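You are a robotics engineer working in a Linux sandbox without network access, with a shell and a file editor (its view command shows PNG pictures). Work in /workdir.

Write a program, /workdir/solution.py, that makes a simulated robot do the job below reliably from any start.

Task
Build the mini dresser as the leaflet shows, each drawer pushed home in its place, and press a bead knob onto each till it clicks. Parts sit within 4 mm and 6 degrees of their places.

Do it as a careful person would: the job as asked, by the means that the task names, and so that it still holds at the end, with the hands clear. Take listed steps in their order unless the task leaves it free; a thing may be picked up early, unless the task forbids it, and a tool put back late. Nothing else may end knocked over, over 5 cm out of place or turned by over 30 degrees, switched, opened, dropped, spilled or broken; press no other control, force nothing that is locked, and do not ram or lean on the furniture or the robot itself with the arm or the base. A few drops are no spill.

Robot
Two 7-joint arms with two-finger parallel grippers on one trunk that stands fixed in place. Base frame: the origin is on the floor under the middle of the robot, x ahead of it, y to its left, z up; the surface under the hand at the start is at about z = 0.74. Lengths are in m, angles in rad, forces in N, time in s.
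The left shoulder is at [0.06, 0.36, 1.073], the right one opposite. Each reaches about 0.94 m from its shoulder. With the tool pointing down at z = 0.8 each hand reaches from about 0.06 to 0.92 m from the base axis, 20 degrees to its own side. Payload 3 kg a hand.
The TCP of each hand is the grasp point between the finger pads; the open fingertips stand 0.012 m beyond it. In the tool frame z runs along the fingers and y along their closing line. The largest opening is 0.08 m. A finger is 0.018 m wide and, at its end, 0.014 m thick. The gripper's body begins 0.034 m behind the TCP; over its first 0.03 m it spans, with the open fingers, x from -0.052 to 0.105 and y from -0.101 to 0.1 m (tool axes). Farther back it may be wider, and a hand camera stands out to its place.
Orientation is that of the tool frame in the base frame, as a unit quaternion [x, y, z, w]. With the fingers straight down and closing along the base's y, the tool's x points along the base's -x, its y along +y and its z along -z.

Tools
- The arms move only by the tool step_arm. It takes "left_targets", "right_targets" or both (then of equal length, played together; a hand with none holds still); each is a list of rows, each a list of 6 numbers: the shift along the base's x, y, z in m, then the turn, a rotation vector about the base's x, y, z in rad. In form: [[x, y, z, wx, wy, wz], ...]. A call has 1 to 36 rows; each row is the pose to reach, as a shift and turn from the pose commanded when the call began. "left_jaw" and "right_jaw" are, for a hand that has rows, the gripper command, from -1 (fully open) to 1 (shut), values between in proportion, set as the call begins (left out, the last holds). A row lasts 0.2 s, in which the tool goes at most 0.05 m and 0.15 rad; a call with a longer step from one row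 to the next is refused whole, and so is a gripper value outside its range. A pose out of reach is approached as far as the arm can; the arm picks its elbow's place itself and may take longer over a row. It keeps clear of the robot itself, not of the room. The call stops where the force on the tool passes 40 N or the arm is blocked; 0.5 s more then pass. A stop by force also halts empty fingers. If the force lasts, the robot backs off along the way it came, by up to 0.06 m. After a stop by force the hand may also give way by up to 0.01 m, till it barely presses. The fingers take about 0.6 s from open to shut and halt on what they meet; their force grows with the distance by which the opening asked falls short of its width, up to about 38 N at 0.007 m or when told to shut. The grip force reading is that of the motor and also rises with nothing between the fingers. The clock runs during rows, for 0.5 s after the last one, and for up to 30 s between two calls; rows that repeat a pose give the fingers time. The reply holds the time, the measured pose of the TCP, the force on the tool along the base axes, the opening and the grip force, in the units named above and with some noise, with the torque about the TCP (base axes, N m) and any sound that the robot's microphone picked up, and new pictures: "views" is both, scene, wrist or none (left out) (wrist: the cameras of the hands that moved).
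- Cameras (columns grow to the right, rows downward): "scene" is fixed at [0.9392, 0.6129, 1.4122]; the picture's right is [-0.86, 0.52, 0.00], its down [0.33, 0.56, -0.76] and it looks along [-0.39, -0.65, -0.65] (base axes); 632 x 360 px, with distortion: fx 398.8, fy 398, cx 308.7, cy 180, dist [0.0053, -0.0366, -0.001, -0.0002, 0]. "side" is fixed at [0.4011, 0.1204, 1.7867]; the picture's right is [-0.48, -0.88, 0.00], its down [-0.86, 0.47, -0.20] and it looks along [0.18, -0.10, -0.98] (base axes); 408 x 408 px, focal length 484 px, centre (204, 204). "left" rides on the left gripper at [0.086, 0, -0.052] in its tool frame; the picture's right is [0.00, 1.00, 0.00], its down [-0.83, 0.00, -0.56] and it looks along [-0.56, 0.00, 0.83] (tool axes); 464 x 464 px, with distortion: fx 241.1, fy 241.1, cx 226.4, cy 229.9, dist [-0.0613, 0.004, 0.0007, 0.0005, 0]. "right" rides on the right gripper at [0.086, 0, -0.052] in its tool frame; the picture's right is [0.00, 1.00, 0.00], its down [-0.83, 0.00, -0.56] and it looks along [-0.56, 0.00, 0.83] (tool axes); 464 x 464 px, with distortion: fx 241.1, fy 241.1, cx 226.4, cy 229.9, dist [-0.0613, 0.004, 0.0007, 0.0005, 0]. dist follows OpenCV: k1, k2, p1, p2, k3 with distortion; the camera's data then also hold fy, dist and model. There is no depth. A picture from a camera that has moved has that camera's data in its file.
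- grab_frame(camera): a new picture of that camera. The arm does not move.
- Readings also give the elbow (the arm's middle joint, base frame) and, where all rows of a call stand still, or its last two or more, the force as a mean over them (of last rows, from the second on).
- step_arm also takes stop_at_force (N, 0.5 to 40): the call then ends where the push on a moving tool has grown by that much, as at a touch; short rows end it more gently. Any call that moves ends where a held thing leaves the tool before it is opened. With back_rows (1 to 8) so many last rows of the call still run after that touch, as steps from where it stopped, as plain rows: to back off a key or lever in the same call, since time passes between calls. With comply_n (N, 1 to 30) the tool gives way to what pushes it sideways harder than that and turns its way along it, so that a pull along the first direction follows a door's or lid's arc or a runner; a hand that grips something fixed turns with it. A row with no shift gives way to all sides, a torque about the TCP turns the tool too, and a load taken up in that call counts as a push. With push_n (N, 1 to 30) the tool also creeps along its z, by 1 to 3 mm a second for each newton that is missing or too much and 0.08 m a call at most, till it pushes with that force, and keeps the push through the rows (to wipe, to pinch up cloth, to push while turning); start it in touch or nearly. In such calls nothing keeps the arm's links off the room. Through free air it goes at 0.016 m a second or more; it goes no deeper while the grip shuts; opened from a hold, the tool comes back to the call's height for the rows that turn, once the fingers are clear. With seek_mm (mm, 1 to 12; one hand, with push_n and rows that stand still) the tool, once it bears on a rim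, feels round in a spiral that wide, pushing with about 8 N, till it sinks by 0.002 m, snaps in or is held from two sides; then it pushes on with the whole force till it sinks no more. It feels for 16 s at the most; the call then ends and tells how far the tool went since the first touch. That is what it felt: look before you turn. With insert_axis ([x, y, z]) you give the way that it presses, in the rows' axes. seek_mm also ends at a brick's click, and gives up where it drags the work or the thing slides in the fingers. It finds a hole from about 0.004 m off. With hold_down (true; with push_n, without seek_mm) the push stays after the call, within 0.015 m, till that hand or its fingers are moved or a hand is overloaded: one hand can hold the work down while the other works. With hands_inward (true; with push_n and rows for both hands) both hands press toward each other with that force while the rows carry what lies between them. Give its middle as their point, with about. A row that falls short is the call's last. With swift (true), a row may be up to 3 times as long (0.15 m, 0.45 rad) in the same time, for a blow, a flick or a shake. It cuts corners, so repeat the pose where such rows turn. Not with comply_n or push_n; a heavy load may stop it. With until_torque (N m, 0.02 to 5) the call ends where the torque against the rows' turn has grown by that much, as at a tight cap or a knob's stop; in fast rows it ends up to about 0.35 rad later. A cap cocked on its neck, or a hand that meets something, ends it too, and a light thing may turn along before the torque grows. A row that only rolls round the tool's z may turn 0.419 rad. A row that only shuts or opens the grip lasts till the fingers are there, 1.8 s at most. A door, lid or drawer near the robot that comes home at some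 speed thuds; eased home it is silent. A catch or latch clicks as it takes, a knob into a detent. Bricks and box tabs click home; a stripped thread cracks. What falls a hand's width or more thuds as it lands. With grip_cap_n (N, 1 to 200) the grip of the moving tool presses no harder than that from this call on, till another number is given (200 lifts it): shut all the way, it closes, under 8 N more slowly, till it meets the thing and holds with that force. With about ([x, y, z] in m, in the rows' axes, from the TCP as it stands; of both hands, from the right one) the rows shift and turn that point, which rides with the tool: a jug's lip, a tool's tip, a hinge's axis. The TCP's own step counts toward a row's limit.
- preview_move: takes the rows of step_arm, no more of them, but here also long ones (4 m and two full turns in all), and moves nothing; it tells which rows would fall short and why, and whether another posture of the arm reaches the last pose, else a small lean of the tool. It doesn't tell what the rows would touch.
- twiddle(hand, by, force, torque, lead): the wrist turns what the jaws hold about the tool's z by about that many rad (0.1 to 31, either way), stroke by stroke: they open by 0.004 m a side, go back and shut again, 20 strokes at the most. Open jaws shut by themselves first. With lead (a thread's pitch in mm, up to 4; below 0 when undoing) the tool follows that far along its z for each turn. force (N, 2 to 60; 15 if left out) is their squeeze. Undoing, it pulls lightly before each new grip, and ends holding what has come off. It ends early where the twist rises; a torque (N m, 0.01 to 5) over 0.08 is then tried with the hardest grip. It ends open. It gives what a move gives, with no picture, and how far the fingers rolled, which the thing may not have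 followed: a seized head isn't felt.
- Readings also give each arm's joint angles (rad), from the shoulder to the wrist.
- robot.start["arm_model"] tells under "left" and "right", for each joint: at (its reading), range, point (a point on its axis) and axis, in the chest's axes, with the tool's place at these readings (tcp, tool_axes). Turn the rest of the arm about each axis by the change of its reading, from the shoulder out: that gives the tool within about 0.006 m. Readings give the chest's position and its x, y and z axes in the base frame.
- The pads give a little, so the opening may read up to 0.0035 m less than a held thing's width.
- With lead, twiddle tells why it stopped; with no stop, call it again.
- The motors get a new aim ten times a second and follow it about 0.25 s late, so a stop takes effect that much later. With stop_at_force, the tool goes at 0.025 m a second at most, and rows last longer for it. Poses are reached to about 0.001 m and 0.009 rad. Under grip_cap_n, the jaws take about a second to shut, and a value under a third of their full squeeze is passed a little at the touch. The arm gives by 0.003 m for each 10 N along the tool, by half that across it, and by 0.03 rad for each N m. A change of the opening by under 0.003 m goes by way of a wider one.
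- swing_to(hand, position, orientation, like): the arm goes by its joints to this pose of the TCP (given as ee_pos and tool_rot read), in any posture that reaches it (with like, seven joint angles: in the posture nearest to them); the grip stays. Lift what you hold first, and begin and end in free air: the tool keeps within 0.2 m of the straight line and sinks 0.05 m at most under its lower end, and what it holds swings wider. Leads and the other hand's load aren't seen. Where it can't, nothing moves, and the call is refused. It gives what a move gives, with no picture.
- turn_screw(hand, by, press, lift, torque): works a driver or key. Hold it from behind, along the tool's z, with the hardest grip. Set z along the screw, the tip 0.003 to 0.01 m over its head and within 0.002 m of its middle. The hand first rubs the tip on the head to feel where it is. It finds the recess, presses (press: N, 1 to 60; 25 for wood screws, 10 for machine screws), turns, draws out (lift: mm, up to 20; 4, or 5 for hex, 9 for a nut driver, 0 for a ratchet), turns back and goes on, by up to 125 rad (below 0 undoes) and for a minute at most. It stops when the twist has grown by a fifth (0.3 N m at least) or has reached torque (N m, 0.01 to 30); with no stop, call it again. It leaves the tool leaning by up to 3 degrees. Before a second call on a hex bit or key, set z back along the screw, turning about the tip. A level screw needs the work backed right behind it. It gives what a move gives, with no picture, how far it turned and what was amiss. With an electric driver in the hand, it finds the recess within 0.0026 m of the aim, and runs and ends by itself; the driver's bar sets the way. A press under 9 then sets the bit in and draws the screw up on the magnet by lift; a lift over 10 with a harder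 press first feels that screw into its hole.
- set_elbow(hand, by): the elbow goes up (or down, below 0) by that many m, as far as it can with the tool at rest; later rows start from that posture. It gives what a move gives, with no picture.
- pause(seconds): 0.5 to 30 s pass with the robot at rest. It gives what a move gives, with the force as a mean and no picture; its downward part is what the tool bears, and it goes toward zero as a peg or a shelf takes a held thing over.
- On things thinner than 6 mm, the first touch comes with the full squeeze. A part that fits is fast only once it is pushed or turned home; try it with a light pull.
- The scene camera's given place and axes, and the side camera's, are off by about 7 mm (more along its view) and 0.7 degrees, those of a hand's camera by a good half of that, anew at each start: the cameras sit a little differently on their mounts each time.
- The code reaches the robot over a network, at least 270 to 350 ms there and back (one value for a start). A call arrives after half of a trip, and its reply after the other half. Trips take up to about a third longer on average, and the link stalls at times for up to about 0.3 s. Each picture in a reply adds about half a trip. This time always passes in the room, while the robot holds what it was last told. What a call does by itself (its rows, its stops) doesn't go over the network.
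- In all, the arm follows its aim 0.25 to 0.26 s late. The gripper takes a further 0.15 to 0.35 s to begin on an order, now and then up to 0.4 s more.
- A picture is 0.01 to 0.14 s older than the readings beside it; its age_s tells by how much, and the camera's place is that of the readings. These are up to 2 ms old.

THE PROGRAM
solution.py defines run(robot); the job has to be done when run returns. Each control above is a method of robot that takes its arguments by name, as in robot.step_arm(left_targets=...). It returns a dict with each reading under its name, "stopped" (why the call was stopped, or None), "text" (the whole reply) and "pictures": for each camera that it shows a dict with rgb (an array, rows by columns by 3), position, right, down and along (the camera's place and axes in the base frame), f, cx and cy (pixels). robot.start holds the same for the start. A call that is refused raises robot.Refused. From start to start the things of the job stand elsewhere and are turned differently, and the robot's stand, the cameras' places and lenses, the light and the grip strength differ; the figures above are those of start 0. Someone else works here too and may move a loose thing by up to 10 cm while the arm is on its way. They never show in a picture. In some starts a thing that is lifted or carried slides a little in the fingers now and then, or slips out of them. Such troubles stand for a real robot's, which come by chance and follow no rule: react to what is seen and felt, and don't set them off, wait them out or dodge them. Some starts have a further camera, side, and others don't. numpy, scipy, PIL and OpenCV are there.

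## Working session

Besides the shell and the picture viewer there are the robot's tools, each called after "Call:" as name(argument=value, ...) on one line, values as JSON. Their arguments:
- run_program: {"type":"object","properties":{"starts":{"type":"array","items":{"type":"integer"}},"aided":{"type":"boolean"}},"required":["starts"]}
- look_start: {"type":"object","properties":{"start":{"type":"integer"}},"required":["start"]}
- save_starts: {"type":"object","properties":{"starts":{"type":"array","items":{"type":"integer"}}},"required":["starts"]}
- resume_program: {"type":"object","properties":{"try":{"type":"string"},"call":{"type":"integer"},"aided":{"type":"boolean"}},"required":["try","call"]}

Start 0 reads:
time_s: 0.0
left_ee_pos: [0.5558, 0.2785, 0.9912]
left_tool_rot: [0.0, 1.0, 0.0, 0.0]
left_wrist_force: [0.7, 0.1, -1.3]
left_ft_torque: [0.0, -0.01, 0.02]
left_gripper_width: 0.0802
left_grasp_force: 0.1
left_joint angles: [0.065, -0.031, 0.099, 2.328, 0.003, 0.845, 0.161]
left_elbow: [0.1313, 0.3473, 1.3905]
right_ee_pos: [0.5717, -0.3062, 1.0527]
right_tool_rot: [0.0, 1.0, 0.0, 0.0]
right_wrist_force: [-0.1, 0.3, -0.6]
right_ft_torque: [0.03, 0.02, 0.01]
right_gripper_width: 0.0799
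right_grasp_force: 0.1
right_joint angles: [0.063, -0.079, 0.04, 2.211, 0.003, 1.009, 0.101]
right_elbow: [0.1171, -0.3541, 1.394]
chest position: [0.0, 0.0002, 1.073]
chest axes: [[1.0, 0.0004, 0.0], [-0.0004, 1.0, 0.0], [0.0, 0.0, 1.0]]
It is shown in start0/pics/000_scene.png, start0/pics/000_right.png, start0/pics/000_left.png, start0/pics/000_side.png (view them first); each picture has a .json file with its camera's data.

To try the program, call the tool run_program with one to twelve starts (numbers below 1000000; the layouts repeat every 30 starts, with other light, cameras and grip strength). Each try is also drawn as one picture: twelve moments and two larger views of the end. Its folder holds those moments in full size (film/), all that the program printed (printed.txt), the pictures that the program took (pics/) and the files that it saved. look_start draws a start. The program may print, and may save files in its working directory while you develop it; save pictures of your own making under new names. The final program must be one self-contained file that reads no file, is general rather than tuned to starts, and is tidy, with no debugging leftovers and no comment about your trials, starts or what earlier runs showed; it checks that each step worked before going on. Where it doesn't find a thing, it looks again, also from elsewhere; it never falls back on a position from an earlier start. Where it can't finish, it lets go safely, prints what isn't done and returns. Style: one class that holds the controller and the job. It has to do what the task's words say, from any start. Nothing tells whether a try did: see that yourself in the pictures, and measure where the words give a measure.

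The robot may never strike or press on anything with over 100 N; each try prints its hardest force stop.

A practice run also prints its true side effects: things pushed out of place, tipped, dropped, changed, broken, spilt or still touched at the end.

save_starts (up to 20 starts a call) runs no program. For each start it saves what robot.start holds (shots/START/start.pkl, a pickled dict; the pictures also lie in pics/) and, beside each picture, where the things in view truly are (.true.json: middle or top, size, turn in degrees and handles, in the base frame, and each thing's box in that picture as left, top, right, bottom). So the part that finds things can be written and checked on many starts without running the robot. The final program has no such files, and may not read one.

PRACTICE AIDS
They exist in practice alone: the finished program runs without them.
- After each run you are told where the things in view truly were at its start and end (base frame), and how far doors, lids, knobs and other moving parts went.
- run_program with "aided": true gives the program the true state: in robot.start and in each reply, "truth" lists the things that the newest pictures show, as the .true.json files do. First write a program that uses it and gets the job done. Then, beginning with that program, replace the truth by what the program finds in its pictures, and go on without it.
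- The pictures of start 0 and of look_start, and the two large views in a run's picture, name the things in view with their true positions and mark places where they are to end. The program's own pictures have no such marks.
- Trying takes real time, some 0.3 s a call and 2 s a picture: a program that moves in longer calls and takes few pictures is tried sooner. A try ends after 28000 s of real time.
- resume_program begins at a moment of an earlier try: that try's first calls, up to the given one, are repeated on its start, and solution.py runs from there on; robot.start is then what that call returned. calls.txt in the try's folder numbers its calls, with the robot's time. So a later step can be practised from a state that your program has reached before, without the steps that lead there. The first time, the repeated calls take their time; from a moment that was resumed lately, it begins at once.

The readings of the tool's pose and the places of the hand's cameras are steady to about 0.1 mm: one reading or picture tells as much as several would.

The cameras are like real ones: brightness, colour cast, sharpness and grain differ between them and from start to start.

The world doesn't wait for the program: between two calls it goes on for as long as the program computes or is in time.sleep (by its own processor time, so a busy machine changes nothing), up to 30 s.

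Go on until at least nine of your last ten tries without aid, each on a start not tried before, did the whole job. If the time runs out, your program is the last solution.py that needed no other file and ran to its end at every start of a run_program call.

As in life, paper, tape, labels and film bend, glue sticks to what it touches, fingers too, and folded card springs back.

```bash
cd /workdir; ls -laR . | head -60; for f in start0/pics/*.json; do echo $f; cat $f; echo; done; nproc; free -g; python3 -c "import numpy, scipy, cv2, PIL; print(numpy.__version__, scipy.__version__, cv2.__version__, PIL.__version__)"
```

```text
.:
total 16
drwxr-xr-x  4 agent agent 4096 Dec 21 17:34 .
drwxr-xr-x 22 root  root  4096 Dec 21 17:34 ..
drwxr-xr-x  2 agent agent 4096 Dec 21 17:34 pics
drwxr-xr-x  3 agent agent 4096 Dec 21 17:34 start0

./pics:
total 8
drwxr-xr-x 2 agent agent 4096 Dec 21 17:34 .
drwxr-xr-x 4 agent agent 4096 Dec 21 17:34 ..

./start0:
total 12
drwxr-xr-x 3 agent agent 4096 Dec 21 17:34 .
drwxr-xr-x 4 agent agent 4096 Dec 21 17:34 ..
drwxr-xr-x 2 agent agent 4096 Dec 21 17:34 pics

./start0/pics:
total 1144
drwxr-xr-x 2 agent agent   4096 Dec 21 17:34 .
drwxr-xr-x 3 agent agent   4096 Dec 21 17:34 ..
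-rw-r--r-- 1 agent agent    269 Jan  1  1970 000_left.json
-rw-r--r-- 1 agent agent 260434 Jan  1  1970 000_left.png
-rw-r--r-- 1 agent agent    267 Jan  1  1970 000_right.json
-rw-r--r-- 1 agent agent 267131 Jan  1  1970 000_right.png
-rw-r--r-- 1 agent agent    277 Jan  1  1970 000_scene.json
-rw-r--r-- 1 agent agent 338483 Jan  1  1970 000_scene.png
-rw-r--r-- 1 agent agent    193 Jan  1  1970 000_side.json
-rw-r--r-- 1 agent agent 273546 Jan  1  1970 000_side.png
start0/pics/000_left.json
{"position": [0.4697, 0.2783, 1.043], "right": [-0.0005, 1.0, 0.0005], "down": [0.827, 0.0002, 0.5621], "along": [0.5621, 0.0008, -0.827], "f": 241.1, "cx": 226.4, "cy": 229.9, "fy": 241.1, "dist": [-0.0613, 0.004, 0.0007, 0.0005, 0], "model": "radial", "age_s": 0.076}
start0/pics/000_right.json
{"position": [0.486, -0.3059, 1.1047], "right": [-0.0006, 1.0, 0.0009], "down": [0.8272, 0.0, 0.562], "along": [0.562, 0.0011, -0.8272], "f": 241.1, "cx": 226.4, "cy": 229.9, "fy": 241.1, "dist": [-0.0613, 0.004, 0.0007, 0.0005, 0], "model": "radial", "age_s": 0.095}
start0/pics/000_scene.json
{"position": [0.9392, 0.6129, 1.4122], "right": [-0.8568, 0.5157, 0.0], "down": [0.3348, 0.5562, -0.7606], "along": [-0.3923, -0.6517, -0.6492], "f": 398.8, "cx": 308.7, "cy": 180.0, "fy": 398.0, "dist": [0.0053, -0.0366, -0.001, -0.0002, 0], "model": "radial", "age_s": 0.088}
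start0/pics/000_side.json
{"position": [0.4011, 0.1204, 1.7867], "right": [-0.4809, -0.8768, 0.0], "down": [-0.859, 0.4712, -0.2], "along": [0.1754, -0.0962, -0.9798], "f": 483.6, "cx": 204.0, "cy": 204.0, "age_s": 0.1}
2
               total        used        free      shared  buff/cache   available
Mem:               3           0           3           0           0           3
Swap:              0           0           0
2.3.5 1.16.1 4.12.0 12.3.0
```

View /workdir/start0/pics/000_scene.png

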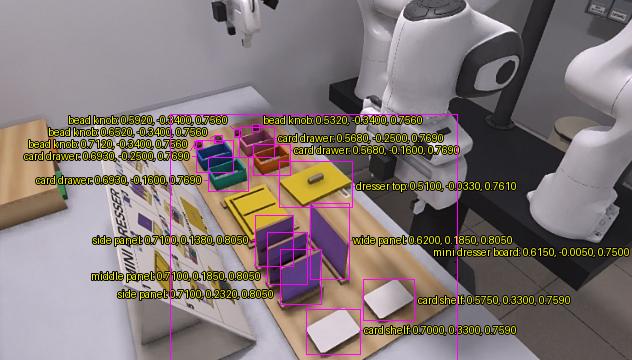

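View /workdir/start0/pics/000_right.png

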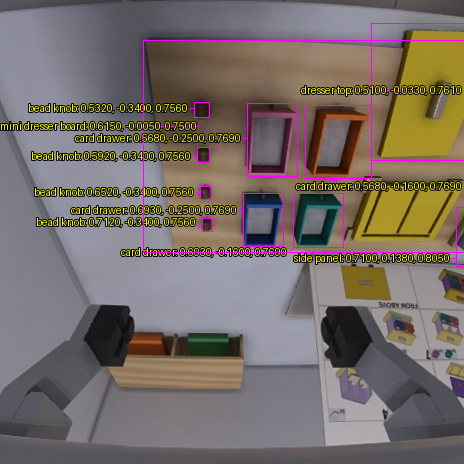

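View /workdir/start0/pics/000_left.png

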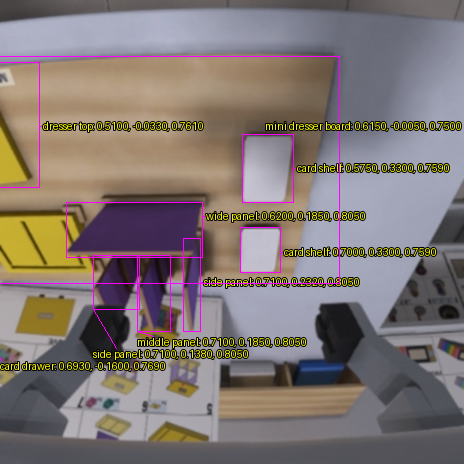

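View /workdir/start0/pics/000_side.png

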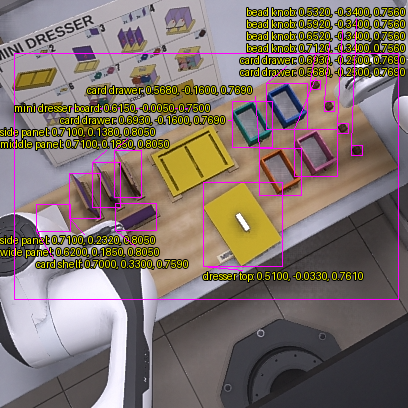

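Call:
save_starts(starts=[0,1,2,3,4,5,6,7,8,9,10,11,12,13,14,15,16,17,18,19])

```text
shots/0: start.pkl, pics/000_scene.true.json, pics/000_right.true.json, pics/000_left.true.json, pics/000_side.true.json
shots/1: start.pkl, pics/000_scene.true.json, pics/000_right.true.json, pics/000_left.true.json, pics/000_side.true.json
shots/2: start.pkl, pics/000_scene.true.json, pics/000_right.true.json, pics/000_left.true.json, pics/000_side.true.json
shots/3: start.pkl, pics/000_scene.true.json, pics/000_right.true.json, pics/000_left.true.json, pics/000_side.true.json
shots/4: start.pkl, pics/000_scene.true.json, pics/000_right.true.json, pics/000_left.true.json, pics/000_side.true.json
shots/5: start.pkl, pics/000_scene.true.json, pics/000_right.true.json, pics/000_left.true.json, pics/000_side.true.json
shots/6: start.pkl, pics/000_scene.true.json, pics/000_right.true.json, pics/000_left.true.json, pics/000_side.true.json
shots/7: start.pkl, pics/000_scene.true.json, pics/000_right.true.json, pics/000_left.true.json, pics/000_side.true.json
shots/8: start.pkl, pics/000_scene.true.json, pics/000_right.true.json, pics/000_left.true.json, pics/000_side.true.json
shots/9: start.pkl, pics/000_scene.true.json, pics/000_right.true.json, pics/000_left.true.json, pics/000_side.true.json
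shots/10: start.pkl, pics/000_scene.true.json, pics/000_right.true.json, pics/000_left.true.json, pics/000_side.true.json
shots/11: start.pkl, pics/000_scene.true.json, pics/000_right.true.json, pics/000_left.true.json, pics/000_side.true.json
shots/12: start.pkl, pics/000_scene.true.json, pics/000_right.true.json, pics/000_left.true.json, pics/000_side.true.json
shots/13: start.pkl, pics/000_scene.true.json, pics/000_right.true.json, pics/000_left.true.json, pics/000_side.true.json
shots/14: start.pkl, pics/000_scene.true.json, pics/000_right.true.json, pics/000_left.true.json, pics/000_side.true.json
shots/15: start.pkl, pics/000_scene.true.json, pics/000_right.true.json, pics/000_left.true.json, pics/000_side.true.json
shots/16: start.pkl, pics/000_scene.true.json, pics/000_right.true.json, pics/000_left.true.json, pics/000_side.true.json
shots/17: start.pkl, pics/000_scene.true.json, pics/000_right.true.json, pics/000_left.true.json, pics/000_side.true.json
shots/18: start.pkl, pics/000_scene.true.json, pics/000_right.true.json, pics/000_left.true.json, pics/000_side.true.json
shots/19: start.pkl, pics/000_scene.true.json, pics/000_right.true.json, pics/000_left.true.json, pics/000_side.true.json
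```

Call:
save_starts(starts=[20,21,22,23,24,25,26,27,28,29])

```text
shots/20: start.pkl, pics/000_scene.true.json, pics/000_right.true.json, pics/000_left.true.json, pics/000_side.true.json
shots/21: start.pkl, pics/000_scene.true.json, pics/000_right.true.json, pics/000_left.true.json, pics/000_side.true.json
shots/22: start.pkl, pics/000_scene.true.json, pics/000_right.true.json, pics/000_left.true.json, pics/000_side.true.json
shots/23: start.pkl, pics/000_scene.true.json, pics/000_right.true.json, pics/000_left.true.json, pics/000_side.true.json
shots/24: start.pkl, pics/000_scene.true.json, pics/000_right.true.json, pics/000_left.true.json, pics/000_side.true.json
shots/25: start.pkl, pics/000_scene.true.json, pics/000_right.true.json, pics/000_left.true.json, pics/000_side.true.json
shots/26: start.pkl, pics/000_scene.true.json, pics/000_right.true.json, pics/000_left.true.json, pics/000_side.true.json
shots/27: start.pkl, pics/000_scene.true.json, pics/000_right.true.json, pics/000_left.true.json, pics/000_side.true.json
shots/28: start.pkl, pics/000_scene.true.json, pics/000_right.true.json, pics/000_left.true.json, pics/000_side.true.json
shots/29: start.pkl, pics/000_scene.true.json, pics/000_right.true.json, pics/000_left.true.json, pics/000_side.true.json
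```

```bash
cd /workdir; ls -R shots/0; cat shots/0/pics/000_scene.true.json; echo; python3 -c "
import pickle
d=pickle.load(open('shots/0/start.pkl','rb'))
for k,v in d.items():
    if k=='pictures':
        for c,p in v.items(): print(c,{a:(b if a!='rgb' else b.shape) for a,b in p.items()})
    else: print(k,repr(v))
"
```

```text
shots/0:
pics
start.pkl

shots/0/pics:
000_left.json
000_left.png
000_left.true.json
000_right.json
000_right.png
000_right.true.json
000_scene.json
000_scene.png
000_scene.true.json
000_side.json
000_side.png
000_side.true.json
{"time_s": 0.0, "things": [{"name": "side panel", "centre": [0.71, 0.232, 0.805], "size": [0.08, 0.011, 0.114], "yaw": 0.0, "tilt": 0, "foot_top_z": [0.748, 0.861], "box": [280, 249, 321, 304]}, {"name": "middle panel", "centre": [0.71, 0.185, 0.805], "size": [0.08, 0.017, 0.114], "yaw": 0.0, "tilt": 0, "foot_top_z": [0.748, 0.861], "box": [267, 232, 307, 284]}, {"name": "side panel", "centre": [0.71, 0.138, 0.805], "size": [0.08, 0.011, 0.114], "yaw": -180.0, "tilt": 0, "foot_top_z": [0.748, 0.861], "box": [255, 215, 293, 266]}, {"name": "wide panel", "centre": [0.62, 0.185, 0.805], "size": [0.127, 0.005, 0.114], "yaw": -90.0, "tilt": 0, "foot_top_z": [0.748, 0.861], "box": [310, 203, 349, 279]}, {"name": "card shelf", "centre": [0.7, 0.33, 0.759], "size": [0.054, 0.083, 0.005], "yaw": -90.0, "tilt": 0, "foot_top_z": [0.757, 0.762], "box": [306, 309, 360, 354]}, {"name": "card shelf", "centre": [0.575, 0.33, 0.759], "size": [0.054, 0.083, 0.005], "yaw": -90.0, "tilt": 0, "foot_top_z": [0.757, 0.762], "box": [363, 279, 414, 320]}, {"name": "dresser top", "centre": [0.51, -0.033, 0.761], "size": [0.152, 0.106, 0.027], "yaw": -176.0, "tilt": 0, "foot_top_z": [0.748, 0.775], "box": [279, 161, 352, 207]}, {"name": "card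 drawer", "centre": [0.568, -0.25, 0.769], "size": [0.054, 0.042, 0.091], "yaw": -90.0, "tilt": 90, "foot_top_z": [0.748, 0.79], "box": [239, 127, 274, 157]}, {"name": "card drawer", "centre": [0.693, -0.16, 0.769], "size": [0.054, 0.042, 0.091], "yaw": -90.0, "tilt": 90, "foot_top_z": [0.748, 0.79], "box": [208, 157, 248, 191]}, {"name": "card drawer", "centre": [0.568, -0.16, 0.769], "size": [0.054, 0.042, 0.091], "yaw": -90.0, "tilt": 90, "foot_top_z": [0.748, 0.79], "box": [253, 144, 290, 175]}, {"name": "card drawer", "centre": [0.693, -0.25, 0.769], "size": [0.054, 0.042, 0.091], "yaw": -90.0, "tilt": 90, "foot_top_z": [0.748, 0.79], "box": [196, 140, 233, 172]}, {"name": "bead knob", "centre": [0.712, -0.34, 0.756], "size": [0.017, 0.017, 0.017], "yaw": -90.0, "tilt": 90, "foot_top_z": [0.748, 0.765], "box": [194, 141, 202, 148]}, {"name": "bead knob", "centre": [0.652, -0.34, 0.756], "size": [0.017, 0.017, 0.017], "yaw": -90.0, "tilt": 90, "foot_top_z": [0.748, 0.765], "box": [214, 135, 222, 143]}, {"name": "bead knob", "centre": [0.592, -0.34, 0.756], "size": [0.017, 0.017, 0.017], "yaw": -90.0, "tilt": 90, "foot_top_z": [0.748, 0.765], "box": [234, 129, 241, 137]}, {"name": "bead knob", "centre": [0.532, -0.34, 0.756], "size": [0.017, 0.017, 0.017], "yaw": -90.0, "tilt": 90, "foot_top_z": [0.748, 0.765], "box": [252, 124, 259, 131]}, {"name": "mini dresser board", "centre": [0.615, -0.005, 0.75], "size": [0.8, 0.32, 0.02], "yaw": -90.0, "tilt": 0, "foot_top_z": [0.74, 0.76], "box": [170, 114, 457, 369]}]}
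stopped None
text 'time_s: 0.0\nleft_ee_pos: [0.5558, 0.2785, 0.9912]\nleft_tool_rot: [0.0, 1.0, 0.0, 0.0]\nleft_wrist_force: [0.7, 0.1, -1.3]\nleft_ft_torque: [0.0, -0.01, 0.02]\nleft_gripper_width: 0.0802\nleft_grasp_force: 0.1\nleft_joint angles: [0.065, -0.031, 0.099, 2.328, 0.003, 0.845, 0.161]\nleft_elbow: [0.1313, 0.3473, 1.3905]\nright_ee_pos: [0.5717, -0.3062, 1.0527]\nright_tool_rot: [0.0, 1.0, 0.0, 0.0]\nright_wrist_force: [-0.1, 0.3, -0.6]\nright_ft_torque: [0.03, 0.02, 0.01]\nright_gripper_width: 0.0799\nright_grasp_force: 0.1\nright_joint angles: [0.063, -0.079, 0.04, 2.211, 0.003, 1.009, 0.101]\nright_elbow: [0.1171, -0.3541, 1.394]\nchest position: [0.0, 0.0002, 1.073]\nchest axes: [[1.0, 0.0004, 0.0], [-0.0004, 1.0, 0.0], [0.0, 0.0, 1.0]]'
time_s 0.0
left_ee_pos [0.5558, 0.2785, 0.9912]
left_tool_rot [0.0, 1.0, 0.0, 0.0]
left_wrist_force [0.7, 0.1, -1.3]
left_ft_torque [0.0, -0.01, 0.02]
left_gripper_width 0.0802
left_grasp_force 0.1
left_joint angles [0.065, -0.031, 0.099, 2.328, 0.003, 0.845, 0.161]
left_elbow [0.1313, 0.3473, 1.3905]
right_ee_pos [0.5717, -0.3062, 1.0527]
right_tool_rot [0.0, 1.0, 0.0, 0.0]
right_wrist_force [-0.1, 0.3, -0.6]
right_ft_torque [0.03, 0.02, 0.01]
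right_gripper_width 0.0799
right_grasp_force 0.1
right_joint angles [0.063, -0.079, 0.04, 2.211, 0.003, 1.009, 0.101]
right_elbow [0.1171, -0.3541, 1.394]
chest position [0.0, 0.0002, 1.073]
chest axes [[1.0, 0.0004, 0.0], [-0.0004, 1.0, 0.0], [0.0, 0.0, 1.0]]
scene {'position': array([0.9392, 0.6129, 1.4122]), 'right': array([-0.8568,  0.5157,  0.    ]), 'down': array([ 0.3348,  0.5562, -0.7606]), 'along': array([-0.3923, -0.6517, -0.6492]), 'f': 398.8, 'cx': 308.7, 'cy': 180.0, 'fy': 398.0, 'dist': array([ 0.0053, -0.0366, -0.001 , -0.0002,  0.    ]), 'model': 'radial', 'age_s': 0.088, 'rgb': (360, 632, 3)}
right {'position': array([ 0.486 , -0.3059,  1.1047]), 'right': array([-6.e-04,  1.e+00,  9.e-04]), 'down': array([0.8272, 0.    , 0.562 ]), 'along': array([ 0.562 ,  0.0011, -0.8272]), 'f': 241.1, 'cx': 226.4, 'cy': 229.9, 'fy': 241.1, 'dist': array([-0.0613,  0.004 ,  0.0007,  0.0005,  0.    ]), 'model': 'radial', 'age_s': 0.095, 'rgb': (464, 464, 3)}
left {'position': array([0.4697, 0.2783, 1.043 ]), 'right': array([-5.e-04,  1.e+00,  5.e-04]), 'down': array([8.270e-01, 2.000e-04, 5.621e-01]), 'along': array([ 5.621e-01,  8.000e-04, -8.270e-01]), 'f': 241.1, 'cx': 226.4, 'cy': 229.9, 'fy': 241.1, 'dist': array([-0.0613,  0.004 ,  0.0007,  0.0005,  0.    ]), 'model': 'radial', 'age_s': 0.076, 'rgb': (464, 464, 3)}
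side {'position': array([0.4011, 0.1204, 1.7867]), 'right': array([-0.4809, -0.8768,  0.    ]), 'down': array([-0.859 ,  0.4712, -0.2   ]), 'along': array([ 0.1754, -0.0962, -0.9798]), 'f': 483.6, 'cx': 204.0, 'cy': 204.0, 'age_s': 0.1, 'rgb': (408, 408, 3)}
arm_model {'left': {'at': [0.06388, -0.03107, 0.09913, 2.3274, 0.00401, 0.84491, 0.16074], 'range': [[-2.86234, 2.86234], [-1.72788, 1.72788], [-2.86234, 2.86234], [0.10472, 3.03687], [-2.86234, 2.86234], [-0.57596, 3.12414], [-3.64774, 2.07694]], 'point': [[0.06, 0.36, 0.0], [0.06, 0.36, 0.0], [0.0502, 0.3606, 0.3158], [0.1316, 0.3472, 0.3184], [0.4691, 0.2923, 0.1252], [0.4691, 0.2923, 0.1252], [0.556, 0.2783, 0.0182]], 'axis': [[0.0, 0.0, -1.0], [0.0639, 0.998, 0.0], [0.031, -0.002, -0.9995], [0.1623, 0.9867, 0.0031], [-0.7384, 0.1194, 0.6637], [0.1597, 0.9872, 0.0], [0.0, 0.0, 1.0]], 'slides': [False, False, False, False, False, False, False], 'tcp': [0.556, 0.2783, -0.0818], 'tool_axes': [[-1.0, -0.0004, 0.0], [-0.0004, 1.0, 0.0], [0.0, 0.0, -1.0]]}, 'right': {'at': [0.06301, -0.07889, 0.04049, 2.21116, 0.00367, 1.00915, 0.10105], 'range': [[-2.86234, 2.86234], [-1.72788, 1.72788], [-2.86234, 2.86234], [0.10472, 3.03687], [-2.86234, 2.86234], [-0.57596, 3.12414], [-3.64774, 2.07694]], 'point': [[0.06, -0.36, 0.0], [0.06, -0.36, 0.0], [0.0351, -0.3616, 0.315], [0.1169, -0.3531, 0.3215], [0.484, -0.3154, 0.1869], [0.484, -0.3154, 0.1869], [0.5715, -0.3065, 0.0799]], 'axis': [[0.0, 0.0, 1.0], [-0.063, 0.998, 0.0], [-0.0787, -0.005, 0.9969], [-0.1032, 0.9947, -0.0032], [0.8421, 0.0857, -0.5324], [-0.1013, 0.9949, 0.0], [0.0001, 0.0, -1.0]], 'slides': [False, False, False, False, False, False, False], 'tcp': [0.5715, -0.3065, -0.0201], 'tool_axes': [[-1.0, -0.0003, -0.0001], [-0.0003, 1.0, 0.0], [0.0001, 0.0, -1.0]]}}
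```

```bash
cd /workdir; mkdir -p w; cat > w/up.py <<'E'
import sys,cv2,numpy as np
def up(src,dst,s=3,box=None):
    im=cv2.imread(src)
    if box: im=im[box[1]:box[3],box[0]:box[2]]
    cv2.imwrite(dst,cv2.resize(im,None,fx=s,fy=s,interpolation=cv2.INTER_CUBIC))
if __name__=='__main__':
    a=sys.argv
    up(a[1],a[2],float(a[3]) if len(a)>3 else 3,[int(x) for x in a[4:8]] if len(a)>4 else None)
E
python3 w/up.py shots/0/pics/000_scene.png w/a.png 2.5; python3 w/up.py shots/0/pics/000_side.png w/b.png 3; python3 w/up.py shots/0/pics/000_right.png w/c.png 2.5
python3 - <<'E'
import json,pickle,glob
for s in range(30):
    d=pickle.load(open(f'shots/{s}/start.pkl','rb'))
    th={}
    T=json.load(open(f'shots/{s}/pics/000_scene.true.json'))['things']
    b=[t for t in T if 'board' in t['name']]
    print(s,list(d['pictures']),len(T),b[0]['centre'],b[0]['yaw'],b[0]['size'],d['left_ee_pos'],d['right_ee_pos'],d['chest position'], d['pictures']['left']['rgb'].shape,d['pictures']['left']['f'])
E
```

```text
0 ['scene', 'right', 'left', 'side'] 16 [0.615, -0.005, 0.75] -90.0 [0.8, 0.32, 0.02] [0.5558, 0.2785, 0.9912] [0.5717, -0.3062, 1.0527] [0.0, 0.0002, 1.073] (464, 464, 3) 241.1Traceback (most recent call last):
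  File "<stdin>", line 7, in <module>
IndexError: list index out of range
```

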